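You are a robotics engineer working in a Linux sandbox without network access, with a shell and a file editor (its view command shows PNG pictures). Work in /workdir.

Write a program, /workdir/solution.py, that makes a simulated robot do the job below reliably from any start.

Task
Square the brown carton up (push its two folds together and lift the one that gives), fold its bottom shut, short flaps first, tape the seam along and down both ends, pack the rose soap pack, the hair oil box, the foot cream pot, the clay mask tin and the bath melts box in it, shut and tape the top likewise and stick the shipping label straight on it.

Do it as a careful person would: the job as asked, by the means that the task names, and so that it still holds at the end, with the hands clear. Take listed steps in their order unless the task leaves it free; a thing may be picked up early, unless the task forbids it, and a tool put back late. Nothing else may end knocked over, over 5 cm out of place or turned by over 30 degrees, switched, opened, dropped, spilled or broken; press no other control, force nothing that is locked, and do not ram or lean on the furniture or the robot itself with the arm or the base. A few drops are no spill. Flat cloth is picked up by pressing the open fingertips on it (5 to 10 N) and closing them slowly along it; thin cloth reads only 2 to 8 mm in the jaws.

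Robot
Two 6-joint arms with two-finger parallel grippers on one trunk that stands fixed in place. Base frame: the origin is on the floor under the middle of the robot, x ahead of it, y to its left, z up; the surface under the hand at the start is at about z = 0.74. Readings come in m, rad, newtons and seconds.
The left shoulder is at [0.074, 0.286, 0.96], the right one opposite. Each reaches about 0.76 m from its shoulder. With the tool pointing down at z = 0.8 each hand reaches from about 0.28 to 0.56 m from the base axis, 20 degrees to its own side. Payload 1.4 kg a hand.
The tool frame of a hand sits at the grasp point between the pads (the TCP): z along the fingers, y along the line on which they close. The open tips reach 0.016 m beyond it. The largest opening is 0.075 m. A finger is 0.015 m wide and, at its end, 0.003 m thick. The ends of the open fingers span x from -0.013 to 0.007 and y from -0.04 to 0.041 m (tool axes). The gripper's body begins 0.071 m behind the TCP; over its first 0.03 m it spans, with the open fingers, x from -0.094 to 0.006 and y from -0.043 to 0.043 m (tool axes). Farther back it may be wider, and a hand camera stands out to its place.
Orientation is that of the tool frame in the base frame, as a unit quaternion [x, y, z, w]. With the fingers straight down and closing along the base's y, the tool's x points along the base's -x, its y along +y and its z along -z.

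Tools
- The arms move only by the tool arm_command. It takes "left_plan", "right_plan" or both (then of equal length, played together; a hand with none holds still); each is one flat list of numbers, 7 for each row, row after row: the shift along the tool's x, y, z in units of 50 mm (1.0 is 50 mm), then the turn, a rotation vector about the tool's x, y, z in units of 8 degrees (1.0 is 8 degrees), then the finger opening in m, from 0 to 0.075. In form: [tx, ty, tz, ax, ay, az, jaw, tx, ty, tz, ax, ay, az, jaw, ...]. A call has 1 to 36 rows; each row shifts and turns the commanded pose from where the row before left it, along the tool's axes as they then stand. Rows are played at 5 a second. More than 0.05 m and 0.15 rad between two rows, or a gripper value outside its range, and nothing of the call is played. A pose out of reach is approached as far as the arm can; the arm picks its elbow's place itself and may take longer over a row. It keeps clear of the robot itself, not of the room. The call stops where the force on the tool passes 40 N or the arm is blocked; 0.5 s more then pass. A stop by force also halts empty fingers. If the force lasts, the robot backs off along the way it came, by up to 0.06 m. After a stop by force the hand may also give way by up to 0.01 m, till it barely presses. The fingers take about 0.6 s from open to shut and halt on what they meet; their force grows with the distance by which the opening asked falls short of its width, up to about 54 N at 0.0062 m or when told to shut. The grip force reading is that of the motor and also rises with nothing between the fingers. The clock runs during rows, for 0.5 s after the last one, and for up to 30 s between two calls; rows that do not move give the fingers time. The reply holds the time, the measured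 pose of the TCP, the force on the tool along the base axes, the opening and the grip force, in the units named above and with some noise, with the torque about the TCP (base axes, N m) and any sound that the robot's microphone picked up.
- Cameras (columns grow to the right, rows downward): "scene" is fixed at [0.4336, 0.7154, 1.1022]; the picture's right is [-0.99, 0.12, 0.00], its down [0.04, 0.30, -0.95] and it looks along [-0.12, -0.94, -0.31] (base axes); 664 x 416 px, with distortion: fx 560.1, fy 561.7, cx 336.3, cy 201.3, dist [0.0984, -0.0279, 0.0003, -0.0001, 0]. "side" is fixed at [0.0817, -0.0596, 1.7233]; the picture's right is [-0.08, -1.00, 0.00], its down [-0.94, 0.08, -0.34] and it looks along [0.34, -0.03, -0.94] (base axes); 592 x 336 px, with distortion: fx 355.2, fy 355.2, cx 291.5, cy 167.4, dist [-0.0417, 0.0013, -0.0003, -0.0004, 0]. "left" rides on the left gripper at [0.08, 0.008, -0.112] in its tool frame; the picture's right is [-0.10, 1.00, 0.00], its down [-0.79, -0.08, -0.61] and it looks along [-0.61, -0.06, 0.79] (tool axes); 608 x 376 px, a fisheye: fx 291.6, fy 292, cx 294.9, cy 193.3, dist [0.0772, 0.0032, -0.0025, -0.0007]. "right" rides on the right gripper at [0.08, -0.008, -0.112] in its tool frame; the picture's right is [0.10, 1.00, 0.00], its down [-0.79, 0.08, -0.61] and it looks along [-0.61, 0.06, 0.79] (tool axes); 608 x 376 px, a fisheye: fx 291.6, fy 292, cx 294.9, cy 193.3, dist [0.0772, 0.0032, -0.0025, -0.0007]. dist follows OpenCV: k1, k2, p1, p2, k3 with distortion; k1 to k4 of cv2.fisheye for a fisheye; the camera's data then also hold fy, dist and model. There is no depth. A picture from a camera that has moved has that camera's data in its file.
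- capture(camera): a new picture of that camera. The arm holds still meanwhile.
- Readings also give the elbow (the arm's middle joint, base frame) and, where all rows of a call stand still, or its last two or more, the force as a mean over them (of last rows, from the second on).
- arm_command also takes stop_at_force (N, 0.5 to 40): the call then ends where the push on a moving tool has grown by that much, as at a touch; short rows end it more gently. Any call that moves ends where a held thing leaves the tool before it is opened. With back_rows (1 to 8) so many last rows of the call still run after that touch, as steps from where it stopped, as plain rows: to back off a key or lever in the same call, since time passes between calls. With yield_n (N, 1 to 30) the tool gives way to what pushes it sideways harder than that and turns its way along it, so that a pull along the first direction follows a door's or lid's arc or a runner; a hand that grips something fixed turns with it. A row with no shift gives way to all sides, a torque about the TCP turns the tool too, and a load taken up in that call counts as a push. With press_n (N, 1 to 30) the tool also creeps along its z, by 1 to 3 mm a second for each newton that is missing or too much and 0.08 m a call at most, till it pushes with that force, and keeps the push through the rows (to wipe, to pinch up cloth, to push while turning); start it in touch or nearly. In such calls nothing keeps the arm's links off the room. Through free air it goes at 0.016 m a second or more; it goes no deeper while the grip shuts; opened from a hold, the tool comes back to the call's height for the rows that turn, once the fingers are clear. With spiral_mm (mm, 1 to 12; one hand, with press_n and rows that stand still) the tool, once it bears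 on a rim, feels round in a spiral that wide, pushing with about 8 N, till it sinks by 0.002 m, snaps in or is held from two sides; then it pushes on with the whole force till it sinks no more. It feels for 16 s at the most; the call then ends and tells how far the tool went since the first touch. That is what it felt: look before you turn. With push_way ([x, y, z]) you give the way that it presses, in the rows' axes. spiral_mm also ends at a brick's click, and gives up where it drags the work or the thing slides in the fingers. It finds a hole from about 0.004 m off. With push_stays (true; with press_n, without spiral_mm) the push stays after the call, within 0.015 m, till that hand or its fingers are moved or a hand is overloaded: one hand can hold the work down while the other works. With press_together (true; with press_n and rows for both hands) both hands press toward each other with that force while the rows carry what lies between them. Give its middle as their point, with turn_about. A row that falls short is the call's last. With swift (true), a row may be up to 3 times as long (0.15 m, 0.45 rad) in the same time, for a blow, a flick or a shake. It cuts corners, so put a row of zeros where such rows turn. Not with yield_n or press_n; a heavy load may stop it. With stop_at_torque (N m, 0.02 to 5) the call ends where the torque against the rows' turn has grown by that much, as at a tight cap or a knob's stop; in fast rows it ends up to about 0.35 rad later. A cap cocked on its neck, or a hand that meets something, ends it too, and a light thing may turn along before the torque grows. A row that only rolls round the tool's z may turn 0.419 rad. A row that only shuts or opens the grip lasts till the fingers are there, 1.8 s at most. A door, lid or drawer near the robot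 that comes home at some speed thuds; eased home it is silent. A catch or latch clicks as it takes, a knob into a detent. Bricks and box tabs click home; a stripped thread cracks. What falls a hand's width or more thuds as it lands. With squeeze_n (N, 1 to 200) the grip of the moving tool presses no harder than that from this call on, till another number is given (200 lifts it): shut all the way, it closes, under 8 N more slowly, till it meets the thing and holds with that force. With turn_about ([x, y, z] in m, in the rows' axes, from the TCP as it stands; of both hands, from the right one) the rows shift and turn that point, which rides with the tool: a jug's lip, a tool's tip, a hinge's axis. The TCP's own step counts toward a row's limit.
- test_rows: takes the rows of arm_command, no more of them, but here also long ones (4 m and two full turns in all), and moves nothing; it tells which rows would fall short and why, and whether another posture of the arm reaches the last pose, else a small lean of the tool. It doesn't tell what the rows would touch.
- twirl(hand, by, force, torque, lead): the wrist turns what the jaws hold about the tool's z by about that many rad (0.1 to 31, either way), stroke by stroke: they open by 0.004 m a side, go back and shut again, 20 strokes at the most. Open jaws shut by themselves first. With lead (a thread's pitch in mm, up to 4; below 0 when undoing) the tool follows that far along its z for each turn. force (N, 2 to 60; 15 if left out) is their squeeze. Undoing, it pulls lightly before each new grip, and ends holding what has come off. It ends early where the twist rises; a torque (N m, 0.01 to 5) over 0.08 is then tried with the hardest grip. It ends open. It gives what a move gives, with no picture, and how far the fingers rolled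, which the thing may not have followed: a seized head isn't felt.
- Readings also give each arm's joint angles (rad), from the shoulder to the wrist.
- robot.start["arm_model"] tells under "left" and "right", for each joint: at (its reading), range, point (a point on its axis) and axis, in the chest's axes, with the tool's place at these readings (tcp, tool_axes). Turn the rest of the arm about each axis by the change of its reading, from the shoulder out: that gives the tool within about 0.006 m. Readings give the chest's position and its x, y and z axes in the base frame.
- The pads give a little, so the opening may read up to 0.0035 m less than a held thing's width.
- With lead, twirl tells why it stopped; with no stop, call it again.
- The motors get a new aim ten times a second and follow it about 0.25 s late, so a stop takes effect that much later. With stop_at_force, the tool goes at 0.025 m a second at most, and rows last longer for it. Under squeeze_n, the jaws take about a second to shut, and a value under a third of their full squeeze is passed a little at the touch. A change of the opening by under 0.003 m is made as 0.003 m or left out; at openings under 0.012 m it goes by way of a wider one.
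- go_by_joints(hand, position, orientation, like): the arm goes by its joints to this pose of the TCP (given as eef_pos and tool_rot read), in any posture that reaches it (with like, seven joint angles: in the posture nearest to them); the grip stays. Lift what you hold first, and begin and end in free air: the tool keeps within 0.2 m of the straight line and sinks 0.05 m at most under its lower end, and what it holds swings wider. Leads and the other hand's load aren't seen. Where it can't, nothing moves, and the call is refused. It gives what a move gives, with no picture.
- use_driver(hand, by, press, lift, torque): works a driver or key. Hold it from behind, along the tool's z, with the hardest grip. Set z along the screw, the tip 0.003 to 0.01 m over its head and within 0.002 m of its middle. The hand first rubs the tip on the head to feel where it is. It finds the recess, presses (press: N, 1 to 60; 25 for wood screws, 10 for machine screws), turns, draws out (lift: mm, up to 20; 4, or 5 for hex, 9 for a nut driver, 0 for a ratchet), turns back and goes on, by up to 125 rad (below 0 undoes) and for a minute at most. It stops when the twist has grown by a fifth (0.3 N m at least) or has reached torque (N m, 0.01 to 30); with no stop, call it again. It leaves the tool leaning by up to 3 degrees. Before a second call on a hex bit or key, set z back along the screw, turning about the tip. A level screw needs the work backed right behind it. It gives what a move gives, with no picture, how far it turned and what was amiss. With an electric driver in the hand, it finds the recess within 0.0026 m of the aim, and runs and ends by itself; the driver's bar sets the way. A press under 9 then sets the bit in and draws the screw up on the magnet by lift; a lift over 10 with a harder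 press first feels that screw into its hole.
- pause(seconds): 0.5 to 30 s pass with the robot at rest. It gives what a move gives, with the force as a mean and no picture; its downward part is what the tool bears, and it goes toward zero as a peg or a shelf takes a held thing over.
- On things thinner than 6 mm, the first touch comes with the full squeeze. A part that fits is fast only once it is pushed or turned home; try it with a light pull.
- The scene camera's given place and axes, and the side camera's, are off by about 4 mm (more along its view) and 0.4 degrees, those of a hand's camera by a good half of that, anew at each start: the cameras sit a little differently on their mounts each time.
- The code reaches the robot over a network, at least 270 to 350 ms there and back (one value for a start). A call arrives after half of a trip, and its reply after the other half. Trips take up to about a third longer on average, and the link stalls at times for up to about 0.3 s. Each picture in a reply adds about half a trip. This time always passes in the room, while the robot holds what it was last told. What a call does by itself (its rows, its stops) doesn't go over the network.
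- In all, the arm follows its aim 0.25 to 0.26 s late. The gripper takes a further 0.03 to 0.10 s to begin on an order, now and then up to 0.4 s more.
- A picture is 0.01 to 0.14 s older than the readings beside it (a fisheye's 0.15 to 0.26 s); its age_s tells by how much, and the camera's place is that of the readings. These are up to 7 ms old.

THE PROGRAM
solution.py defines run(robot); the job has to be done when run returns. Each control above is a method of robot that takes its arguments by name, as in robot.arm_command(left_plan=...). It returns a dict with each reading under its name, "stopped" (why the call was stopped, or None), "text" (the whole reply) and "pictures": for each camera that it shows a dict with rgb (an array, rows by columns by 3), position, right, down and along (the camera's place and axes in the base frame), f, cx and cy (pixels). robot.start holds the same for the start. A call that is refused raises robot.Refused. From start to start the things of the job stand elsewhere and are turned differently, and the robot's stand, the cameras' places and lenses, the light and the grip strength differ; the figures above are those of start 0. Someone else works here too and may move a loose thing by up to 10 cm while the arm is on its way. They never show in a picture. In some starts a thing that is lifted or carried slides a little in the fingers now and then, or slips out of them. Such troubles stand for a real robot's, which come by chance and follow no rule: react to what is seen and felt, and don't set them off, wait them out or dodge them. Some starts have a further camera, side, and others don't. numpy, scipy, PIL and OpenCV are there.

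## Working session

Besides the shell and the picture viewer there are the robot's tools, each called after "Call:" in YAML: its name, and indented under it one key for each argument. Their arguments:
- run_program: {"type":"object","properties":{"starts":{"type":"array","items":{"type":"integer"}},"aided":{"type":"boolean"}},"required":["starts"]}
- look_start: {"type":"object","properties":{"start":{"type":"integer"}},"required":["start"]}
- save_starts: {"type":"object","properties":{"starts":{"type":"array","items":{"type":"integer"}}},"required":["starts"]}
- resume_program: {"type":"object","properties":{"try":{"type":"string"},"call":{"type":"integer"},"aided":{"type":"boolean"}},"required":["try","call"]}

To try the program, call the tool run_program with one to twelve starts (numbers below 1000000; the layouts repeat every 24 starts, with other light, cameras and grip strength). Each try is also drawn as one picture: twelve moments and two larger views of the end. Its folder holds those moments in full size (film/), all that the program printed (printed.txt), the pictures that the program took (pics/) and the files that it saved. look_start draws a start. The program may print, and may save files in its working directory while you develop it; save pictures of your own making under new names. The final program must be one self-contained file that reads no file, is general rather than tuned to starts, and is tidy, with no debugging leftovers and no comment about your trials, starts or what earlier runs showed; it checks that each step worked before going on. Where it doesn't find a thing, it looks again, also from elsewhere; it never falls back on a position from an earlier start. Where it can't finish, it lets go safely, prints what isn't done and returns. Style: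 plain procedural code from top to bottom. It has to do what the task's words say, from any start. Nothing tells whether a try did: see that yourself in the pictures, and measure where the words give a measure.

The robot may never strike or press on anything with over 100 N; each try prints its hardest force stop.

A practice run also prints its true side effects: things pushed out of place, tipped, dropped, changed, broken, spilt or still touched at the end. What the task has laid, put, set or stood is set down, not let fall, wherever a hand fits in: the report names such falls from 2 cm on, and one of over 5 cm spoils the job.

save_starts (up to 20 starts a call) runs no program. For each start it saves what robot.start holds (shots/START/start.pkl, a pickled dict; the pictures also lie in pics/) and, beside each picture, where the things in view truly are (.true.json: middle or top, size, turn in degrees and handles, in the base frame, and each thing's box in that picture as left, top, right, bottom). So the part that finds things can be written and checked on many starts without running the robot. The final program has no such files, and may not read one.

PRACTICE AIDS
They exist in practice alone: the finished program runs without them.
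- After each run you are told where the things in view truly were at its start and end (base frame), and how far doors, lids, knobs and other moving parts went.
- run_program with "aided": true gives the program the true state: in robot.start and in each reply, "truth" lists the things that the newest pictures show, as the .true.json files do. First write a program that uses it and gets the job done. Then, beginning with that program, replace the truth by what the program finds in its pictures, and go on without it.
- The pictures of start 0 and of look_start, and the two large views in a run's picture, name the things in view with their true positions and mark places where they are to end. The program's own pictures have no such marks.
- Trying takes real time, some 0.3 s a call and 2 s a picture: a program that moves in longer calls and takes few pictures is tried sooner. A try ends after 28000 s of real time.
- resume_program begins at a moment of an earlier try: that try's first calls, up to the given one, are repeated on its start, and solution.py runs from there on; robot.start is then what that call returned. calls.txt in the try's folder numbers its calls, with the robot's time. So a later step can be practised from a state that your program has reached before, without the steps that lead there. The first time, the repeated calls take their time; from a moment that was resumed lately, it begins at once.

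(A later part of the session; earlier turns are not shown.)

Call:
run_program:
  starts: [93,95,74,77,83,76,85,89,75,78,86,90]
  aided: true

```text
start 93: the program ran to its end; ended at 1818 s after 964 calls; force stops 0; side effects: none; picture: runs/113_start93/film.png
truly, at the start (base frame, m): brown carton middle [0.425, -0.055, 0.742], turned -90.0 degrees; rose soap pack middle [0.282, 0.244, 0.754], turned -91.0 degrees; brown carton inside top [0.383, -0.055, 0.818], turned -90.0 degrees; hair oil box middle [0.371, 0.323, 0.757], turned -178.0 degrees; foot cream pot middle [0.379, 0.224, 0.759], turned 116.0 degrees; clay mask tin middle [0.375, 0.123, 0.754], turned 92.0 degrees; bath melts box middle [0.611, 0.04, 0.758], turned -162.0 degrees; shipping label middle [0.54, 0.215, 0.815], turned -90.0 degrees; label feeder middle [0.566, 0.215, 0.777], turned -90.0 degrees; teal tape gun middle [0.459, -0.426, 0.769], turned 10.0 degrees; brown carton right bottom flap middle [0.343, -0.235, 0.744], turned to -0.0 degrees (shut 90.0, open 0.0); sponge middle [0.33, -0.7, 0.856]; brown carton back bottom flap middle [0.339, -0.205, 0.751], turned to 0.0 degrees (shut 90.0, open 0.0); brown carton left bottom flap middle [0.343, -0.025, 0.748], turned to 0.0 degrees (shut 90.0, open 0.0); brown carton left wall middle [0.425, -0.025, 0.748], turned to 2.0 degrees (shut 90.0, open 0.0); brown carton back wall middle [0.425, -0.205, 0.751], turned to 178.0 degrees (shut 90.0, open 0.0)
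truly, at the end (base frame, m): brown carton middle [0.47, -0.157, 0.79], turned -61.0 degrees; shipping label middle [0.371, -0.214, 0.84], turned -151.0 degrees; purple face cloth middle [0.352, 0.485, 0.768], its own corners [[0.375, 0.597, 0.743], [0.41, 0.48, 0.745], [0.318, 0.37, 0.743], [0.416, 0.502, 0.786]], 21% lying open; brown carton back top flap middle [0.371, -0.217, 0.838], turned to 90.3 degrees (shut 90.0, open 0.0); brown carton back wall middle [0.338, -0.235, 0.79], turned to 91.3 degrees (shut 90.0, open 0.0); brown carton right top flap middle [0.437, -0.256, 0.834], turned to 90.0 degrees (shut 90.0, open 0.0); sponge middle [0.33, -0.7, 0.856]; brown carton right wall middle [0.457, -0.289, 0.79], turned to 88.7 degrees (shut 90.0, open 0.0); teal tape gun middle [0.457, -0.426, 0.769], turned 11.0 degrees; brown carton front top flap middle [0.437, -0.176, 0.838], turned to 90.2 degrees (shut 90.0, open 0.0); brown carton left top flap middle [0.371, -0.136, 0.834], turned to 90.0 degrees (shut 90.0, open 0.0); soap dispenser pump middle [0.2, -0.79, 0.998], slid to -0.0 (shut 0.0, open 0.013); soap dispenser middle [0.19, -0.79, 0.908], turned -180.0 degrees; brown carton left wall middle [0.352, -0.103, 0.79], turned to 88.7 degrees (shut 90.0, open 0.0); soap dish middle [0.0, -0.7, 0.852], turned -180.0 degrees; brown carton left bottom flap middle [0.371, -0.136, 0.745], turned to 89.7 degrees (shut 90.0, open 0.0)
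truly, parts that move: brown carton right bottom flap turns from 90 (shut) to 0 (open) degrees: -0 at the start, -1 to 128.7 on the way, 89.7 at the end; brown carton back bottom flap turns from 90 (shut) to 0 (open) degrees: 0 at the start, -24.2 to 90.3 on the way, 90 at the end; brown carton left bottom flap turns from 90 (shut) to 0 (open) degrees: 0 at the start, 0 to 123.6 on the way, 89.7 at the end; brown carton left wall turns from 90 (shut) to 0 (open) degrees: 2 at the start, 2 to 95.5 on the way, 88.7 at the end; brown carton back wall turns from 90 (shut) to 0 (open) degrees: 178 at the start, 47.2 to 178 on the way, 91.3 at the end; soap dispenser pump slides from 0 (shut) to 13 (open) mm: -0 at the start, -0 to -0 on the way, -0 at the end; brown carton back top flap turns from 90 (shut) to 0 (open) degrees: 0 at the start, -15.1 to 90.3 on the way, 90.3 at the end; brown carton front bottom flap turns from 90 (shut) to 0 (open) degrees: 0 at the start, -2.4 to 90.3 on the way, 90 at the end
Trouble: a thing has slipped from the fingers.
Trouble: the rose soap pack has been moved to a tight place.
Trouble: the hair oil box has been moved to a tight place.
Trouble: a thing has slipped from the fingers.
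The carton is packed, sealed and labelled.

start 95: the program ran to its end; ended at 681 s after 227 calls; force stops 0; side effects: none; picture: runs/113_start95/film.png
truly, at the start (base frame, m): brown carton middle [0.521, -0.244, 0.742], turned -106.0 degrees; rose soap pack middle [0.392, 0.014, 0.754], turned 162.0 degrees; brown carton inside top [0.48, -0.232, 0.818], turned -106.0 degrees; hair oil box middle [0.516, 0.074, 0.757], turned -126.0 degrees; foot cream pot middle [0.369, -0.108, 0.759], turned -56.0 degrees; clay mask tin middle [0.513, -0.049, 0.754], turned 157.0 degrees; bath melts box middle [0.65, -0.112, 0.758], turned -78.0 degrees; shipping label middle [0.621, 0.032, 0.815], turned -81.0 degrees; purple face cloth middle [0.402, 0.284, 0.768], its own corners [[0.425, 0.397, 0.743], [0.461, 0.28, 0.745], [0.368, 0.17, 0.743], [0.466, 0.302, 0.786]], 21% lying open; brown carton back bottom flap middle [0.396, -0.364, 0.751], turned to 0.0 degrees (shut 90.0, open 0.0); brown carton front bottom flap middle [0.438, -0.22, 0.742], turned to 0.0 degrees (shut 90.0, open 0.0); brown carton left bottom flap middle [0.45, -0.192, 0.748], turned to 0.0 degrees (shut 90.0, open 0.0); brown carton right bottom flap middle [0.391, -0.394, 0.744], turned to -0.0 degrees (shut 90.0, open 0.0); brown carton back wall middle [0.479, -0.388, 0.751], turned to 178.0 degrees (shut 90.0, open 0.0); brown carton left wall middle [0.529, -0.215, 0.748], turned to 2.0 degrees (shut 90.0, open 0.0); brown carton right wall middle [0.471, -0.417, 0.744], turned to 2.0 degrees (shut 90.0, open 0.0)
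truly, at the end (base frame, m): brown carton middle [0.378, -0.218, 0.864], turned -51.0 degrees; rose soap pack middle [0.392, 0.014, 0.754], turned 162.0 degrees; brown carton inside top [0.438, -0.17, 0.906], turned -51.0 degrees; hair oil box middle [0.516, 0.074, 0.757], turned -126.0 degrees; clay mask tin middle [0.515, -0.047, 0.754], turned 156.0 degrees; bath melts box middle [0.43, 0.092, 0.758], turned -90.0 degrees; shipping label middle [0.621, 0.032, 0.815], turned -81.0 degrees; brown carton front bottom flap middle [0.378, -0.218, 0.95], turned to 0.2 degrees (shut 90.0, open 0.0); brown carton right bottom flap middle [0.516, -0.274, 0.946], turned to -0.0 degrees (shut 90.0, open 0.0); purple face cloth middle [0.402, 0.284, 0.768], its own corners [[0.425, 0.397, 0.743], [0.461, 0.28, 0.745], [0.368, 0.17, 0.743], [0.466, 0.302, 0.786]], 21% lying open; brown carton front top flap middle [0.379, -0.218, 0.778], turned to 1.3 degrees (shut 90.0, open 0.0); brown carton right wall middle [0.516, -0.274, 0.864], turned to 72.2 degrees (shut 90.0, open 0.0); brown carton left bottom flap middle [0.383, -0.107, 0.946], turned to 1.0 degrees (shut 90.0, open 0.0); brown carton left wall middle [0.383, -0.107, 0.864], turned to 72.2 degrees (shut 90.0, open 0.0); brown carton back bottom flap middle [0.521, -0.162, 0.95], turned to -0.8 degrees (shut 90.0, open 0.0); brown carton right top flap middle [0.516, -0.274, 0.782], turned to 0.0 degrees (shut 90.0, open 0.0)
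truly, parts that move: brown carton back bottom flap turns from 90 (shut) to 0 (open) degrees: 0 at the start, -15 to 5.5 on the way, -0.8 at the end; brown carton front bottom flap turns from 90 (shut) to 0 (open) degrees: 0 at the start, 0 to 0.2 on the way, 0.2 at the end; brown carton left bottom flap turns from 90 (shut) to 0 (open) degrees: 0 at the start, -1.4 to 1 on the way, 1 at the end; brown carton right bottom flap turns from 90 (shut) to 0 (open) degrees: -0 at the start, -0 to -0 on the way, -0 at the end; brown carton back wall turns from 90 (shut) to 0 (open) degrees: 178 at the start, 45 to 178 on the way, 107.8 at the end; brown carton left wall turns from 90 (shut) to 0 (open) degrees: 2 at the start, 2 to 97.5 on the way, 72.2 at the end; brown carton right wall turns from 90 (shut) to 0 (open) degrees: 2 at the start, 2 to 135 on the way, 72.2 at the end; brown carton right top flap turns from 90 (shut) to 0 (open) degrees: -0 at the start, -0 to -0 on the way, 0 at the end
Trouble: the carton has not stood up.
Trouble: the carton is not seen.
Trouble: the carton is not seen.
Trouble: the carton is not seen.
Trouble: the carton is not seen.
Trouble: the carton is not seen.
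Not done: fold the short bottom flaps, fold the long bottom flaps, tape the bottom, turn the carton over, open its top, pack the rose soap pack, pack the hair oil box, pack the foot cream pot, pack the clay mask tin, pack the bath melts box, fold the short top flaps, fold the long top flaps, tape the top, stick the label on, put the tape gun back, draw the hands back.

start 74: the program ran to its end; ended at 1799 s after 967 calls; force stops 0; side effects: none; picture: runs/113_start74/film.png
truly, at the start (base frame, m): brown carton middle [0.42, -0.214, 0.742], turned -89.0 degrees; rose soap pack middle [0.378, 0.086, 0.754], turned -70.0 degrees; brown carton inside top [0.378, -0.215, 0.818], turned -89.0 degrees; hair oil box middle [0.388, -0.032, 0.757], turned 103.0 degrees; foot cream pot middle [0.461, -0.047, 0.759], turned -75.0 degrees; clay mask tin middle [0.577, -0.049, 0.754], turned -87.0 degrees; bath melts box middle [0.66, -0.171, 0.758], turned -95.0 degrees; shipping label middle [0.489, 0.104, 0.815], turned -61.0 degrees; brown carton front bottom flap middle [0.334, -0.215, 0.742], turned to 0.0 degrees (shut 90.0, open 0.0); brown carton left bottom flap middle [0.338, -0.185, 0.748], turned to 0.0 degrees (shut 90.0, open 0.0); purple face cloth middle [0.402, 0.334, 0.768], its own corners [[0.425, 0.447, 0.743], [0.461, 0.33, 0.745], [0.368, 0.22, 0.743], [0.466, 0.352, 0.786]], 21% lying open; brown carton back bottom flap middle [0.336, -0.365, 0.751], turned to 0.0 degrees (shut 90.0, open 0.0); brown carton left wall middle [0.42, -0.184, 0.748], turned to 2.0 degrees (shut 90.0, open 0.0); brown carton right bottom flap middle [0.34, -0.395, 0.744], turned to -0.0 degrees (shut 90.0, open 0.0); brown carton back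 wall middle [0.422, -0.364, 0.751], turned to 178.0 degrees (shut 90.0, open 0.0); brown carton right wall middle [0.422, -0.394, 0.744], turned to 2.0 degrees (shut 90.0, open 0.0)
truly, at the end (base frame, m): brown carton middle [0.516, -0.213, 0.79], turned -60.0 degrees; shipping label middle [0.42, -0.268, 0.84], turned -150.0 degrees; brown carton back top flap middle [0.416, -0.272, 0.838], turned to 90.3 degrees (shut 90.0, open 0.0); brown carton back wall middle [0.383, -0.291, 0.79], turned to 90.6 degrees (shut 90.0, open 0.0); purple face cloth middle [0.402, 0.334, 0.768], its own corners [[0.425, 0.447, 0.743], [0.461, 0.33, 0.745], [0.368, 0.22, 0.743], [0.466, 0.352, 0.786]], 21% lying open; brown carton right top flap middle [0.484, -0.312, 0.834], turned to 90.0 degrees (shut 90.0, open 0.0); brown carton left top flap middle [0.416, -0.192, 0.834], turned to 90.0 degrees (shut 90.0, open 0.0); brown carton front top flap middle [0.483, -0.232, 0.838], turned to 90.2 degrees (shut 90.0, open 0.0); brown carton right wall middle [0.503, -0.345, 0.79], turned to 89.4 degrees (shut 90.0, open 0.0); brown carton back bottom flap middle [0.416, -0.272, 0.742], turned to 90.0 degrees (shut 90.0, open 0.0); brown carton left wall middle [0.396, -0.159, 0.79], turned to 89.4 degrees (shut 90.0, open 0.0); brown carton left bottom flap middle [0.416, -0.192, 0.745], turned to 89.7 degrees (shut 90.0, open 0.0); teal tape gun middle [0.537, -0.555, 0.769], turned 20.0 degrees
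truly, parts that move: brown carton front bottom flap turns from 90 (shut) to 0 (open) degrees: 0 at the start, -2.5 to 90.3 on the way, 90 at the end; brown carton left bottom flap turns from 90 (shut) to 0 (open) degrees: 0 at the start, 0 to 135.1 on the way, 89.7 at the end; brown carton back bottom flap turns from 90 (shut) to 0 (open) degrees: 0 at the start, -15.8 to 90.3 on the way, 90 at the end; brown carton left wall turns from 90 (shut) to 0 (open) degrees: 2 at the start, 2 to 103.2 on the way, 89.4 at the end; brown carton right bottom flap turns from 90 (shut) to 0 (open) degrees: -0 at the start, -0.8 to 120.9 on the way, 89.7 at the end; brown carton back wall turns from 90 (shut) to 0 (open) degrees: 178 at the start, 47 to 178 on the way, 90.6 at the end; brown carton right wall turns from 90 (shut) to 0 (open) degrees: 2 at the start, 2 to 133 on the way, 89.4 at the end; brown carton left top flap turns from 90 (shut) to 0 (open) degrees: 0 at the start, -71.4 to 120.6 on the way, 90 at the end
The carton is packed, sealed and labelled.

start 77: the program ran to its end; ended at 1632 s after 868 calls; force stops 0; side effects: none; picture: runs/113_start77/film.png
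truly, at the start (base frame, m): brown carton middle [0.475, -0.205, 0.742], turned -90.0 degrees; rose soap pack middle [0.355, 0.127, 0.754], turned 13.0 degrees; brown carton inside top [0.433, -0.205, 0.818], turned -90.0 degrees; hair oil box middle [0.491, 0.075, 0.757], turned 145.0 degrees; foot cream pot middle [0.343, 0.033, 0.759], turned 177.0 degrees; clay mask tin middle [0.429, -0.024, 0.754], turned -161.0 degrees; bath melts box middle [0.535, -0.059, 0.758], turned -39.0 degrees; shipping label middle [0.59, 0.065, 0.815], turned -90.0 degrees; brown carton left bottom flap middle [0.393, -0.175, 0.748], turned to 0.0 degrees (shut 90.0, open 0.0); brown carton front bottom flap middle [0.389, -0.205, 0.742], turned to 0.0 degrees (shut 90.0, open 0.0); brown carton left wall middle [0.475, -0.175, 0.748], turned to 2.0 degrees (shut 90.0, open 0.0); brown carton back bottom flap middle [0.389, -0.355, 0.751], turned to 0.0 degrees (shut 90.0, open 0.0); brown carton right bottom flap middle [0.393, -0.385, 0.744], turned to -0.0 degrees (shut 90.0, open 0.0); brown carton back wall middle [0.475, -0.355, 0.751], turned to 178.0 degrees (shut 90.0, open 0.0); brown carton left top flap middle [0.557, -0.175, 0.748], turned to 0.0 degrees (shut 90.0, open 0.0); brown carton right wall middle [0.475, -0.385, 0.744], turned to 2.0 degrees (shut 90.0, open 0.0)
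truly, at the end (base frame, m): brown carton middle [0.492, -0.215, 0.79], turned -63.0 degrees; shipping label middle [0.395, -0.269, 0.84], turned -153.0 degrees; brown carton back top flap middle [0.39, -0.269, 0.838], turned to 90.3 degrees (shut 90.0, open 0.0); brown carton back wall middle [0.356, -0.287, 0.79], turned to 90.7 degrees (shut 90.0, open 0.0); brown carton right top flap middle [0.455, -0.312, 0.834], turned to 90.0 degrees (shut 90.0, open 0.0); purple face cloth middle [0.402, 0.334, 0.768], its own corners [[0.425, 0.447, 0.743], [0.461, 0.33, 0.745], [0.368, 0.22, 0.743], [0.466, 0.352, 0.786]], 21% lying open; brown carton left top flap middle [0.393, -0.19, 0.834], turned to 90.0 degrees (shut 90.0, open 0.0); brown carton right wall middle [0.473, -0.346, 0.79], turned to 89.3 degrees (shut 90.0, open 0.0); brown carton front top flap middle [0.458, -0.233, 0.838], turned to 90.3 degrees (shut 90.0, open 0.0); brown carton back bottom flap middle [0.39, -0.269, 0.742], turned to 90.0 degrees (shut 90.0, open 0.0); brown carton left wall middle [0.375, -0.156, 0.79], turned to 89.3 degrees (shut 90.0, open 0.0); brown carton left bottom flap middle [0.393, -0.19, 0.745], turned to 89.7 degrees (shut 90.0, open 0.0); teal tape gun middle [0.51, -0.577, 0.769], turned 9.0 degrees
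truly, parts that move: brown carton left bottom flap turns from 90 (shut) to 0 (open) degrees: 0 at the start, -0.6 to 130.2 on the way, 89.7 at the end; brown carton front bottom flap turns from 90 (shut) to 0 (open) degrees: 0 at the start, -2.4 to 90.3 on the way, 90 at the end; brown carton left wall turns from 90 (shut) to 0 (open) degrees: 2 at the start, 2 to 105.5 on the way, 89.3 at the end; brown carton back bottom flap turns from 90 (shut) to 0 (open) degrees: 0 at the start, -16 to 90.3 on the way, 90 at the end; brown carton right bottom flap turns from 90 (shut) to 0 (open) degrees: -0 at the start, -0 to 130 on the way, 89.7 at the end; brown carton back wall turns from 90 (shut) to 0 (open) degrees: 178 at the start, 46 to 178 on the way, 90.7 at the end; brown carton left top flap turns from 90 (shut) to 0 (open) degrees: 0 at the start, -62.9 to 121.8 on the way, 90 at the end; brown carton right wall turns from 90 (shut) to 0 (open) degrees: 2 at the start, 2 to 134 on the way, 89.3 at the end
Trouble: the bath melts box has been moved to a tight place.
The carton is packed, sealed and labelled.

start 83: the program ran to its end; ended at 1757 s after 899 calls; force stops 0; side effects: none; picture: runs/113_start83/film.png
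truly, at the start (base frame, m): brown carton middle [0.441, -0.168, 0.742], turned -72.0 degrees; rose soap pack middle [0.296, 0.183, 0.754], turned -88.0 degrees; brown carton inside top [0.401, -0.181, 0.818], turned -72.0 degrees; hair oil box middle [0.325, 0.09, 0.757], turned 12.0 degrees; foot cream pot middle [0.348, 0.009, 0.759], turned 67.0 degrees; clay mask tin middle [0.436, 0.115, 0.754], turned 138.0 degrees; bath melts box middle [0.578, -0.04, 0.758], turned -62.0 degrees; shipping label middle [0.579, 0.138, 0.815], turned -76.0 degrees; brown carton left bottom flap middle [0.353, -0.165, 0.748], turned to 0.0 degrees (shut 90.0, open 0.0); brown carton front bottom flap middle [0.359, -0.195, 0.742], turned to 0.0 degrees (shut 90.0, open 0.0); brown carton left wall middle [0.432, -0.14, 0.748], turned to 2.0 degrees (shut 90.0, open 0.0); brown carton back bottom flap middle [0.406, -0.337, 0.751], turned to 0.0 degrees (shut 90.0, open 0.0); purple face cloth middle [0.352, 0.384, 0.768], its own corners [[0.375, 0.497, 0.743], [0.411, 0.38, 0.745], [0.318, 0.27, 0.743], [0.416, 0.402, 0.786]], 21% lying open; label feeder middle [0.605, 0.144, 0.777], turned -76.0 degrees; brown carton left top flap middle [0.51, -0.114, 0.748], turned to 0.0 degrees (shut 90.0, open 0.0); brown carton back wall middle [0.488, -0.311, 0.751], turned to 178.0 degrees (shut 90.0, open 0.0)
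truly, at the end (base frame, m): brown carton middle [0.49, -0.165, 0.79], turned -64.0 degrees; shipping label middle [0.389, -0.211, 0.84], turned -154.0 degrees; purple face cloth middle [0.352, 0.384, 0.768], its own corners [[0.375, 0.497, 0.743], [0.411, 0.38, 0.745], [0.318, 0.27, 0.743], [0.416, 0.402, 0.786]], 21% lying open; brown carton back top flap middle [0.387, -0.218, 0.838], turned to 90.3 degrees (shut 90.0, open 0.0); brown carton back wall middle [0.353, -0.235, 0.79], turned to 90.7 degrees (shut 90.0, open 0.0); brown carton right top flap middle [0.452, -0.262, 0.834], turned to 90.0 degrees (shut 90.0, open 0.0); brown carton right wall middle [0.469, -0.296, 0.79], turned to 89.3 degrees (shut 90.0, open 0.0); brown carton front top flap middle [0.456, -0.182, 0.838], turned to 90.3 degrees (shut 90.0, open 0.0); brown carton left top flap middle [0.392, -0.138, 0.834], turned to 90.0 degrees (shut 90.0, open 0.0); brown carton back bottom flap middle [0.387, -0.218, 0.742], turned to 90.0 degrees (shut 90.0, open 0.0); teal tape gun middle [0.52, -0.541, 0.769], turned 5.0 degrees; brown carton left wall middle [0.374, -0.104, 0.79], turned to 89.3 degrees (shut 90.0, open 0.0); sponge middle [0.33, -0.8, 0.856]; brown carton left bottom flap middle [0.392, -0.138, 0.745], turned to 89.7 degrees (shut 90.0, open 0.0); brown carton front bottom flap middle [0.456, -0.182, 0.742], turned to 90.0 degrees (shut 90.0, open 0.0)
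truly, parts that move: brown carton left bottom flap turns from 90 (shut) to 0 (open) degrees: 0 at the start, 0 to 127.7 on the way, 89.7 at the end; brown carton front bottom flap turns from 90 (shut) to 0 (open) degrees: 0 at the start, -2.2 to 90.3 on the way, 90 at the end; brown carton left wall turns from 90 (shut) to 0 (open) degrees: 2 at the start, 2 to 132.6 on the way, 89.3 at the end; brown carton back bottom flap turns from 90 (shut) to 0 (open) degrees: 0 at the start, -16.7 to 90.3 on the way, 90 at the end; brown carton left top flap turns from 90 (shut) to 0 (open) degrees: 0 at the start, -67.8 to 123.8 on the way, 90 at the end; brown carton back wall turns from 90 (shut) to 0 (open) degrees: 178 at the start, 47.4 to 178 on the way, 90.7 at the end; brown carton front top flap turns from 90 (shut) to 0 (open) degrees: 0 at the start, -37.2 to 90.3 on the way, 90.3 at the end; brown carton back top flap turns from 90 (shut) to 0 (open) degrees: 0 at the start, -14.6 to 90.3 on the way, 90.3 at the end
Trouble: the hair oil box has been moved to a tight place.
The carton is packed, sealed and labelled.

start 76: the program ran to its end; ended at 1714 s after 948 calls; force stops 0; side effects: none; picture: runs/113_start76/film.png
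truly, at the start (base frame, m): brown carton middle [0.425, -0.255, 0.742], turned -90.0 degrees; rose soap pack middle [0.322, 0.071, 0.754], turned 162.0 degrees; brown carton inside top [0.383, -0.255, 0.818], turned -90.0 degrees; hair oil box middle [0.45, 0.06, 0.757], turned 96.0 degrees; foot cream pot middle [0.307, -0.035, 0.759], turned 71.0 degrees; clay mask tin middle [0.439, -0.099, 0.754], turned 64.0 degrees; bath melts box middle [0.675, -0.049, 0.758], turned -158.0 degrees; shipping label middle [0.54, 0.015, 0.815], turned -90.0 degrees; brown carton left bottom flap middle [0.343, -0.225, 0.748], turned to 0.0 degrees (shut 90.0, open 0.0); brown carton front bottom flap middle [0.339, -0.255, 0.742], turned to 0.0 degrees (shut 90.0, open 0.0); purple face cloth middle [0.352, 0.284, 0.768], its own corners [[0.375, 0.397, 0.743], [0.411, 0.28, 0.745], [0.318, 0.17, 0.743], [0.416, 0.302, 0.786]], 21% lying open; brown carton back bottom flap middle [0.339, -0.405, 0.751], turned to 0.0 degrees (shut 90.0, open 0.0); brown carton left wall middle [0.425, -0.225, 0.748], turned to 2.0 degrees (shut 90.0, open 0.0); brown carton right bottom flap middle [0.343, -0.435, 0.744], turned to -0.0 degrees (shut 90.0, open 0.0); brown carton back wall middle [0.425, -0.405, 0.751], turned to 178.0 degrees (shut 90.0, open 0.0); brown carton right wall middle [0.425, -0.435, 0.744], turned to 2.0 degrees (shut 90.0, open 0.0)
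truly, at the end (base frame, m): brown carton middle [0.489, -0.218, 0.79], turned -63.0 degrees; shipping label middle [0.391, -0.267, 0.84], turned -154.0 degrees; brown carton back top flap middle [0.386, -0.271, 0.838], turned to 90.3 degrees (shut 90.0, open 0.0); brown carton back wall middle [0.352, -0.288, 0.79], turned to 90.7 degrees (shut 90.0, open 0.0); brown carton right top flap middle [0.451, -0.314, 0.834], turned to 90.0 degrees (shut 90.0, open 0.0); purple face cloth middle [0.352, 0.284, 0.768], its own corners [[0.375, 0.397, 0.743], [0.411, 0.28, 0.745], [0.318, 0.17, 0.743], [0.416, 0.302, 0.786]], 21% lying open; brown carton left top flap middle [0.39, -0.191, 0.834], turned to 90.0 degrees (shut 90.0, open 0.0); brown carton right wall middle [0.469, -0.348, 0.79], turned to 89.3 degrees (shut 90.0, open 0.0); brown carton front top flap middle [0.455, -0.235, 0.838], turned to 90.3 degrees (shut 90.0, open 0.0); brown carton back bottom flap middle [0.386, -0.271, 0.742], turned to 90.0 degrees (shut 90.0, open 0.0); brown carton left wall middle [0.373, -0.157, 0.79], turned to 89.3 degrees (shut 90.0, open 0.0); brown carton left bottom flap middle [0.39, -0.191, 0.745], turned to 89.7 degrees (shut 90.0, open 0.0); teal tape gun middle [0.457, -0.628, 0.769], turned 10.0 degrees
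truly, parts that move: brown carton left bottom flap turns from 90 (shut) to 0 (open) degrees: 0 at the start, 0 to 131.9 on the way, 89.7 at the end; brown carton front bottom flap turns from 90 (shut) to 0 (open) degrees: 0 at the start, -3.1 to 90.3 on the way, 90 at the end; brown carton back bottom flap turns from 90 (shut) to 0 (open) degrees: 0 at the start, -15.6 to 90.3 on the way, 90 at the end; brown carton left wall turns from 90 (shut) to 0 (open) degrees: 2 at the start, 2 to 103.6 on the way, 89.3 at the end; brown carton right bottom flap turns from 90 (shut) to 0 (open) degrees: -0 at the start, -0 to 126.7 on the way, 89.7 at the end; brown carton back wall turns from 90 (shut) to 0 (open) degrees: 178 at the start, 47.1 to 178 on the way, 90.7 at the end; brown carton right wall turns from 90 (shut) to 0 (open) degrees: 2 at the start, 2 to 132.9 on the way, 89.3 at the end; brown carton left top flap turns from 90 (shut) to 0 (open) degrees: 0 at the start, -68.8 to 120.5 on the way, 90 at the end
The carton is packed, sealed and labelled.

start 85: the program ran to its end; ended at 1681 s after 900 calls; force stops 0; side effects: none; picture: runs/113_start85/film.png
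truly, at the start (base frame, m): brown carton middle [0.325, -0.255, 0.742], turned -90.0 degrees; rose soap pack middle [0.238, 0.093, 0.754], turned -129.0 degrees; brown carton inside top [0.283, -0.255, 0.818], turned -90.0 degrees; hair oil box middle [0.363, 0.101, 0.757], turned -93.0 degrees; foot cream pot middle [0.404, -0.108, 0.759], turned 154.0 degrees; clay mask tin middle [0.241, -0.004, 0.754], turned 39.0 degrees; bath melts box middle [0.582, -0.062, 0.758], turned -176.0 degrees; shipping label middle [0.44, 0.015, 0.815], turned -90.0 degrees; purple face cloth middle [0.252, 0.284, 0.768], its own corners [[0.275, 0.397, 0.743], [0.311, 0.28, 0.745], [0.218, 0.17, 0.743], [0.316, 0.302, 0.786]], 21% lying open; brown carton left bottom flap middle [0.243, -0.225, 0.748], turned to 0.0 degrees (shut 90.0, open 0.0); brown carton left wall middle [0.325, -0.225, 0.748], turned to 2.0 degrees (shut 90.0, open 0.0); brown carton front bottom flap middle [0.239, -0.255, 0.742], turned to 0.0 degrees (shut 90.0, open 0.0); brown carton back wall middle [0.325, -0.405, 0.751], turned to 178.0 degrees (shut 90.0, open 0.0); brown carton back bottom flap middle [0.239, -0.405, 0.751], turned to 0.0 degrees (shut 90.0, open 0.0); brown carton left top flap middle [0.407, -0.225, 0.748], turned to 0.0 degrees (shut 90.0, open 0.0); brown carton front top flap middle [0.411, -0.255, 0.742], turned to 0.0 degrees (shut 90.0, open 0.0)
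truly, at the end (base frame, m): brown carton middle [0.498, -0.186, 0.79], turned -63.0 degrees; shipping label middle [0.398, -0.239, 0.841], turned -153.0 degrees; purple face cloth middle [0.252, 0.284, 0.768], its own corners [[0.275, 0.397, 0.743], [0.311, 0.28, 0.745], [0.218, 0.17, 0.743], [0.316, 0.302, 0.786]], 21% lying open; brown carton back top flap middle [0.396, -0.24, 0.838], turned to 90.3 degrees (shut 90.0, open 0.0); brown carton back wall middle [0.362, -0.258, 0.79], turned to 90.5 degrees (shut 90.0, open 0.0); brown carton right top flap middle [0.462, -0.283, 0.834], turned to 90.0 degrees (shut 90.0, open 0.0); brown carton right wall middle [0.479, -0.317, 0.79], turned to 89.5 degrees (shut 90.0, open 0.0); teal tape gun middle [0.358, -0.625, 0.769], turned 13.0 degrees; brown carton left top flap middle [0.399, -0.161, 0.834], turned to 90.0 degrees (shut 90.0, open 0.0); brown carton front top flap middle [0.464, -0.204, 0.838], turned to 90.3 degrees (shut 90.0, open 0.0); brown carton left wall middle [0.381, -0.127, 0.79], turned to 89.5 degrees (shut 90.0, open 0.0); blue sleep shorts middle [0.507, 0.256, 0.772], its own corners (two of the hem, then the upper outer ends) [[0.555, 0.216, 0.741], [0.535, 0.326, 0.741], [0.558, 0.343, 0.766], [0.598, 0.213, 0.745]], the middle of its top edge [0.515, 0.341, 0.785], 19% lying open; brown carton left bottom flap middle [0.399, -0.161, 0.745], turned to 89.7 degrees (shut 90.0, open 0.0)
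truly, parts that move: brown carton left bottom flap turns from 90 (shut) to 0 (open) degrees: 0 at the start, -0.1 to 125.1 on the way, 89.7 at the end; brown carton left wall turns from 90 (shut) to 0 (open) degrees: 2 at the start, 2 to 103.9 on the way, 89.5 at the end; brown carton front bottom flap turns from 90 (shut) to 0 (open) degrees: 0 at the start, -1.9 to 90.3 on the way, 90 at the end; brown carton back wall turns from 90 (shut) to 0 (open) degrees: 178 at the start, 46.5 to 178 on the way, 90.5 at the end; brown carton back bottom flap turns from 90 (shut) to 0 (open) degrees: 0 at the start, -26.5 to 90.3 on the way, 90 at the end; brown carton left top flap turns from 90 (shut) to 0 (open) degrees: 0 at the start, -68.1 to 127.8 on the way, 90 at the end; brown carton front top flap turns from 90 (shut) to 0 (open) degrees: 0 at the start, -33.9 to 90.3 on the way, 90.3 at the end; brown carton right bottom flap turns from 90 (shut) to 0 (open) degrees: -0 at the start, -1.7 to 129.1 on the way, 89.7 at the end
The carton is packed, sealed and labelled.

start 89: the program ran to its end; ended at 1908 s after 980 calls; force stops 0; side effects: none; picture: runs/113_start89/film.png
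truly, at the start (base frame, m): brown carton middle [0.311, -0.263, 0.742], turned -98.0 degrees; rose soap pack middle [0.304, -0.029, 0.754], turned -73.0 degrees; brown carton inside top [0.27, -0.257, 0.818], turned -98.0 degrees; hair oil box middle [0.368, 0.089, 0.757], turned -26.0 degrees; foot cream pot middle [0.221, 0.026, 0.759], turned 176.0 degrees; clay mask tin middle [0.366, -0.117, 0.754], turned -179.0 degrees; bath melts box middle [0.497, -0.186, 0.758], turned -1.0 degrees; shipping label middle [0.459, -0.049, 0.815], turned -106.0 degrees; brown carton left wall middle [0.316, -0.234, 0.748], turned to 2.0 degrees (shut 90.0, open 0.0); brown carton left bottom flap middle [0.234, -0.222, 0.748], turned to 0.0 degrees (shut 90.0, open 0.0); brown carton front bottom flap middle [0.226, -0.251, 0.742], turned to 0.0 degrees (shut 90.0, open 0.0); brown carton left top flap middle [0.397, -0.246, 0.748], turned to 0.0 degrees (shut 90.0, open 0.0); brown carton front top flap middle [0.397, -0.276, 0.742], turned to 0.0 degrees (shut 90.0, open 0.0); brown carton back wall middle [0.289, -0.412, 0.751], turned to 178.0 degrees (shut 90.0, open 0.0); brown carton back bottom flap middle [0.204, -0.399, 0.751], turned to 0.0 degrees (shut 90.0, open 0.0); brown carton back top flap middle [0.375, -0.424, 0.751], turned to 0.0 degrees (shut 90.0, open 0.0)
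truly, at the end (base frame, m): brown carton middle [0.478, -0.217, 0.79], turned -54.0 degrees; shipping label middle [0.391, -0.289, 0.84], turned -145.0 degrees; brown carton back top flap middle [0.385, -0.287, 0.838], turned to 90.3 degrees (shut 90.0, open 0.0); brown carton back wall middle [0.354, -0.309, 0.79], turned to 90.9 degrees (shut 90.0, open 0.0); purple face cloth middle [0.252, 0.284, 0.768], its own corners [[0.275, 0.397, 0.743], [0.311, 0.28, 0.745], [0.218, 0.17, 0.743], [0.316, 0.302, 0.786]], 21% lying open; brown carton right top flap middle [0.456, -0.319, 0.834], turned to 90.0 degrees (shut 90.0, open 0.0); brown carton left top flap middle [0.376, -0.207, 0.834], turned to 90.0 degrees (shut 90.0, open 0.0); brown carton front top flap middle [0.447, -0.24, 0.838], turned to 90.3 degrees (shut 90.0, open 0.0); brown carton right wall middle [0.478, -0.35, 0.79], turned to 89.1 degrees (shut 90.0, open 0.0); brown carton back bottom flap middle [0.385, -0.287, 0.742], turned to 90.0 degrees (shut 90.0, open 0.0); teal tape gun middle [0.346, -0.635, 0.769], turned 8.0 degrees; brown carton left wall middle [0.353, -0.176, 0.79], turned to 89.1 degrees (shut 90.0, open 0.0); brown carton left bottom flap middle [0.376, -0.207, 0.745], turned to 89.7 degrees (shut 90.0, open 0.0); blue sleep shorts middle [0.507, 0.255, 0.771], its own corners (two of the hem, then the upper outer ends) [[0.555, 0.216, 0.741], [0.535, 0.326, 0.741], [0.558, 0.343, 0.766], [0.599, 0.213, 0.745]], the middle of its top edge [0.515, 0.341, 0.786], 20% lying open
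truly, parts that move: brown carton left wall turns from 90 (shut) to 0 (open) degrees: 2 at the start, 2 to 108.7 on the way, 89.1 at the end; brown carton left bottom flap turns from 90 (shut) to 0 (open) degrees: 0 at the start, -1.4 to 131.7 on the way, 89.7 at the end; brown carton front bottom flap turns from 90 (shut) to 0 (open) degrees: 0 at the start, -2.1 to 90.3 on the way, 90 at the end; brown carton left top flap turns from 90 (shut) to 0 (open) degrees: 0 at the start, -87.4 to 125.3 on the way, 90 at the end; brown carton front top flap turns from 90 (shut) to 0 (open) degrees: 0 at the start, -35.6 to 90.3 on the way, 90.3 at the end; brown carton back wall turns from 90 (shut) to 0 (open) degrees: 178 at the start, 45.2 to 178 on the way, 90.9 at the end; brown carton back bottom flap turns from 90 (shut) to 0 (open) degrees: 0 at the start, -27 to 90.3 on the way, 90 at the end; brown carton back top flap turns from 90 (shut) to 0 (open) degrees: 0 at the start, -15.2 to 90.3 on the way, 90.3 at the end
Trouble: a thing has slipped from the fingers.
Trouble: a thing has slipped from the fingers.
The carton is packed, sealed and labelled.

start 75: the program ran to its end; ended at 1646 s after 881 calls; force stops 0; side effects: none; picture: runs/113_start75/film.png
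truly, at the start (base frame, m): brown carton middle [0.375, -0.105, 0.742], turned -90.0 degrees; rose soap pack middle [0.257, 0.204, 0.754], turned 66.0 degrees; brown carton inside top [0.333, -0.105, 0.818], turned -90.0 degrees; hair oil box middle [0.394, 0.24, 0.757], turned -119.0 degrees; foot cream pot middle [0.347, 0.14, 0.759], turned 87.0 degrees; clay mask tin middle [0.451, 0.057, 0.754], turned 37.0 degrees; bath melts box middle [0.544, 0.042, 0.758], turned -46.0 degrees; shipping label middle [0.522, 0.182, 0.815], turned -78.0 degrees; brown carton left bottom flap middle [0.293, -0.075, 0.748], turned to 0.0 degrees (shut 90.0, open 0.0); brown carton front bottom flap middle [0.289, -0.105, 0.742], turned to 0.0 degrees (shut 90.0, open 0.0); label feeder middle [0.548, 0.187, 0.777], turned -78.0 degrees; brown carton left wall middle [0.375, -0.075, 0.748], turned to 2.0 degrees (shut 90.0, open 0.0); brown carton back bottom flap middle [0.289, -0.255, 0.751], turned to 0.0 degrees (shut 90.0, open 0.0); purple face cloth middle [0.302, 0.435, 0.768], its own corners [[0.325, 0.547, 0.743], [0.36, 0.43, 0.745], [0.268, 0.32, 0.743], [0.366, 0.452, 0.786]], 21% lying open; brown carton back wall middle [0.375, -0.255, 0.751], turned to 178.0 degrees (shut 90.0, open 0.0); brown carton left top flap middle [0.457, -0.075, 0.748], turned to 0.0 degrees (shut 90.0, open 0.0)
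truly, at the end (base frame, m): brown carton middle [0.478, -0.156, 0.79], turned -62.0 degrees; shipping label middle [0.379, -0.203, 0.84], turned -153.0 degrees; purple face cloth middle [0.302, 0.435, 0.768], its own corners [[0.325, 0.547, 0.743], [0.36, 0.43, 0.745], [0.268, 0.32, 0.743], [0.366, 0.452, 0.786]], 21% lying open; brown carton back top flap middle [0.376, -0.21, 0.838], turned to 90.3 degrees (shut 90.0, open 0.0); teal tape gun middle [0.404, -0.444, 0.769], turned 16.0 degrees; brown carton back wall middle [0.342, -0.227, 0.79], turned to 90.3 degrees (shut 90.0, open 0.0); brown carton right top flap middle [0.442, -0.252, 0.834], turned to 90.0 degrees (shut 90.0, open 0.0); brown carton right wall middle [0.459, -0.286, 0.79], turned to 89.7 degrees (shut 90.0, open 0.0); brown carton front top flap middle [0.444, -0.173, 0.838], turned to 90.3 degrees (shut 90.0, open 0.0); brown carton left top flap middle [0.378, -0.13, 0.834], turned to 90.0 degrees (shut 90.0, open 0.0); sponge middle [0.28, -0.75, 0.856]; brown carton back bottom flap middle [0.376, -0.21, 0.742], turned to 90.0 degrees (shut 90.0, open 0.0); blue sleep shorts middle [0.557, 0.406, 0.772], its own corners (two of the hem, then the upper outer ends) [[0.605, 0.366, 0.741], [0.585, 0.476, 0.741], [0.608, 0.493, 0.766], [0.648, 0.363, 0.745]], the middle of its top edge [0.565, 0.491, 0.785], 19% lying open; brown carton left wall middle [0.361, -0.097, 0.79], turned to 89.7 degrees (shut 90.0, open 0.0); brown carton left bottom flap middle [0.378, -0.13, 0.745], turned to 89.7 degrees (shut 90.0, open 0.0); brown carton front bottom flap middle [0.444, -0.173, 0.742], turned to 90.0 degrees (shut 90.0, open 0.0)
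truly, parts that move: brown carton left bottom flap turns from 90 (shut) to 0 (open) degrees: 0 at the start, -0.3 to 123.3 on the way, 89.7 at the end; brown carton front bottom flap turns from 90 (shut) to 0 (open) degrees: 0 at the start, -2.8 to 90.3 on the way, 90 at the end; brown carton left wall turns from 90 (shut) to 0 (open) degrees: 2 at the start, 2 to 104.7 on the way, 89.7 at the end; brown carton back bottom flap turns from 90 (shut) to 0 (open) degrees: 0 at the start, -19.5 to 90.3 on the way, 90 at the end; brown carton back wall turns from 90 (shut) to 0 (open) degrees: 178 at the start, 45.5 to 178 on the way, 90.3 at the end; brown carton left top flap turns from 90 (shut) to 0 (open) degrees: 0 at the start, -61.9 to 123.7 on the way, 90 at the end; brown carton front top flap turns from 90 (shut) to 0 (open) degrees: 0 at the start, -35.4 to 90.3 on the way, 90.3 at the end; brown carton back top flap turns from 90 (shut) to 0 (open) degrees: 0 at the start, -14.7 to 90.3 on the way, 90.3 at the end
Trouble: the clay mask tin has been moved to a tight place.
The carton is packed, sealed and labelled.

start 78: the program ran to its end; ended at 1443 s after 702 calls; force stops 0; side effects: none; picture: runs/113_start78/film.png
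truly, at the start (base frame, m): brown carton middle [0.525, -0.155, 0.742], turned -90.0 degrees; rose soap pack middle [0.443, 0.167, 0.754], turned 77.0 degrees; brown carton inside top [0.483, -0.155, 0.818], turned -90.0 degrees; hair oil box middle [0.535, 0.183, 0.757], turned 78.0 degrees; foot cream pot middle [0.4, -0.02, 0.759], turned -7.0 degrees; clay mask tin middle [0.543, 0.063, 0.754], turned 20.0 degrees; bath melts box middle [0.421, 0.079, 0.758], turned 4.0 degrees; shipping label middle [0.64, 0.115, 0.815], turned -90.0 degrees; brown carton front bottom flap middle [0.439, -0.155, 0.742], turned to 0.0 degrees (shut 90.0, open 0.0); brown carton left bottom flap middle [0.443, -0.125, 0.748], turned to 0.0 degrees (shut 90.0, open 0.0); brown carton back bottom flap middle [0.439, -0.305, 0.751], turned to 0.0 degrees (shut 90.0, open 0.0); purple face cloth middle [0.452, 0.384, 0.768], its own corners [[0.475, 0.497, 0.743], [0.511, 0.38, 0.745], [0.418, 0.27, 0.743], [0.516, 0.402, 0.786]], 21% lying open; brown carton left wall middle [0.525, -0.125, 0.748], turned to 2.0 degrees (shut 90.0, open 0.0); brown carton right bottom flap middle [0.443, -0.335, 0.744], turned to -0.0 degrees (shut 90.0, open 0.0); brown carton back wall middle [0.525, -0.305, 0.751], turned to 178.0 degrees (shut 90.0, open 0.0); brown carton right wall middle [0.525, -0.335, 0.744], turned to 2.0 degrees (shut 90.0, open 0.0)
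truly, at the end (base frame, m): brown carton middle [0.517, -0.211, 0.79], turned -60.0 degrees; rose soap pack middle [0.503, -0.28, 0.761], turned -60.0 degrees; brown carton inside top [0.45, -0.249, 0.748], turned -60.0 degrees; hair oil box middle [0.46, -0.19, 0.764], turned -60.0 degrees; foot cream pot middle [0.402, -0.211, 0.766], turned 69.0 degrees; clay mask tin middle [0.584, -0.024, 0.754], turned 127.0 degrees; bath melts box middle [0.421, 0.079, 0.758], turned 4.0 degrees; shipping label middle [0.64, 0.115, 0.815], turned -90.0 degrees; brown carton back top flap middle [0.381, -0.29, 0.876], turned to -4.4 degrees (shut 90.0, open 0.0); brown carton back wall middle [0.384, -0.288, 0.79], turned to 90.2 degrees (shut 90.0, open 0.0); brown carton right top flap middle [0.515, -0.361, 0.865], turned to -35.7 degrees (shut 90.0, open 0.0); purple face cloth middle [0.452, 0.384, 0.768], its own corners [[0.475, 0.497, 0.743], [0.511, 0.38, 0.745], [0.418, 0.27, 0.743], [0.516, 0.402, 0.786]], 21% lying open; brown carton left top flap middle [0.385, -0.136, 0.864], turned to -39.5 degrees (shut 90.0, open 0.0); brown carton right wall middle [0.504, -0.342, 0.79], turned to 89.8 degrees (shut 90.0, open 0.0); brown carton back bottom flap middle [0.417, -0.269, 0.742], turned to 89.9 degrees (shut 90.0, open 0.0); brown carton left wall middle [0.397, -0.157, 0.79], turned to 89.8 degrees (shut 90.0, open 0.0)
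truly, parts that move: brown carton front bottom flap turns from 90 (shut) to 0 (open) degrees: 0 at the start, -1.5 to 90.3 on the way, 90 at the end; brown carton left bottom flap turns from 90 (shut) to 0 (open) degrees: 0 at the start, 0 to 132.5 on the way, 89.7 at the end; brown carton back bottom flap turns from 90 (shut) to 0 (open) degrees: 0 at the start, -15.6 to 90.3 on the way, 89.9 at the end; brown carton left wall turns from 90 (shut) to 0 (open) degrees: 2 at the start, 2 to 106.1 on the way, 89.8 at the end; brown carton right bottom flap turns from 90 (shut) to 0 (open) degrees: -0 at the start, -0 to 125.9 on the way, 89.7 at the end; brown carton back wall turns from 90 (shut) to 0 (open) degrees: 178 at the start, 46.8 to 178 on the way, 90.2 at the end; brown carton right wall turns from 90 (shut) to 0 (open) degrees: 2 at the start, 2 to 133.2 on the way, 89.8 at the end; brown carton left top flap turns from 90 (shut) to 0 (open) degrees: 0 at the start, -70.4 to 0 on the way, -39.5 at the end
Trouble: a thing has slipped from the fingers.
Trouble: the clay mask tin has been moved to a tight place.
Trouble: a thing has slipped from the fingers.
Trouble: the clay mask tin has been moved to a tight place.
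Trouble: the clay mask tin is not seen.
Trouble: a thing has slipped from the fingers.
Not done: pack the clay mask tin, pack the bath melts box, fold the short top flaps, fold the long top flaps, tape the top, stick the label on, put the tape gun back, draw the hands back.

start 86: the program ran to its end; ended at 1597 s after 875 calls; force stops 0; side effects: none; picture: runs/113_start86/film.png
truly, at the start (base frame, m): brown carton middle [0.379, -0.177, 0.742], turned -89.0 degrees; rose soap pack middle [0.294, 0.115, 0.754], turned 174.0 degrees; brown carton inside top [0.337, -0.178, 0.818], turned -89.0 degrees; hair oil box middle [0.396, 0.197, 0.757], turned 91.0 degrees; foot cream pot middle [0.472, -0.026, 0.759], turned -86.0 degrees; clay mask tin middle [0.315, 0.017, 0.754], turned -110.0 degrees; bath melts box middle [0.567, -0.05, 0.758], turned -98.0 degrees; shipping label middle [0.508, 0.145, 0.815], turned -81.0 degrees; brown carton left bottom flap middle [0.296, -0.149, 0.748], turned to 0.0 degrees (shut 90.0, open 0.0); brown carton front bottom flap middle [0.293, -0.179, 0.742], turned to 0.0 degrees (shut 90.0, open 0.0); brown carton left wall middle [0.379, -0.147, 0.748], turned to 2.0 degrees (shut 90.0, open 0.0); brown carton back bottom flap middle [0.296, -0.329, 0.751], turned to 0.0 degrees (shut 90.0, open 0.0); brown carton back wall middle [0.382, -0.327, 0.751], turned to 178.0 degrees (shut 90.0, open 0.0); brown carton left top flap middle [0.461, -0.146, 0.748], turned to 0.0 degrees (shut 90.0, open 0.0); brown carton front top flap middle [0.466, -0.176, 0.742], turned to 0.0 degrees (shut 90.0, open 0.0); label feeder middle [0.534, 0.149, 0.777], turned -81.0 degrees
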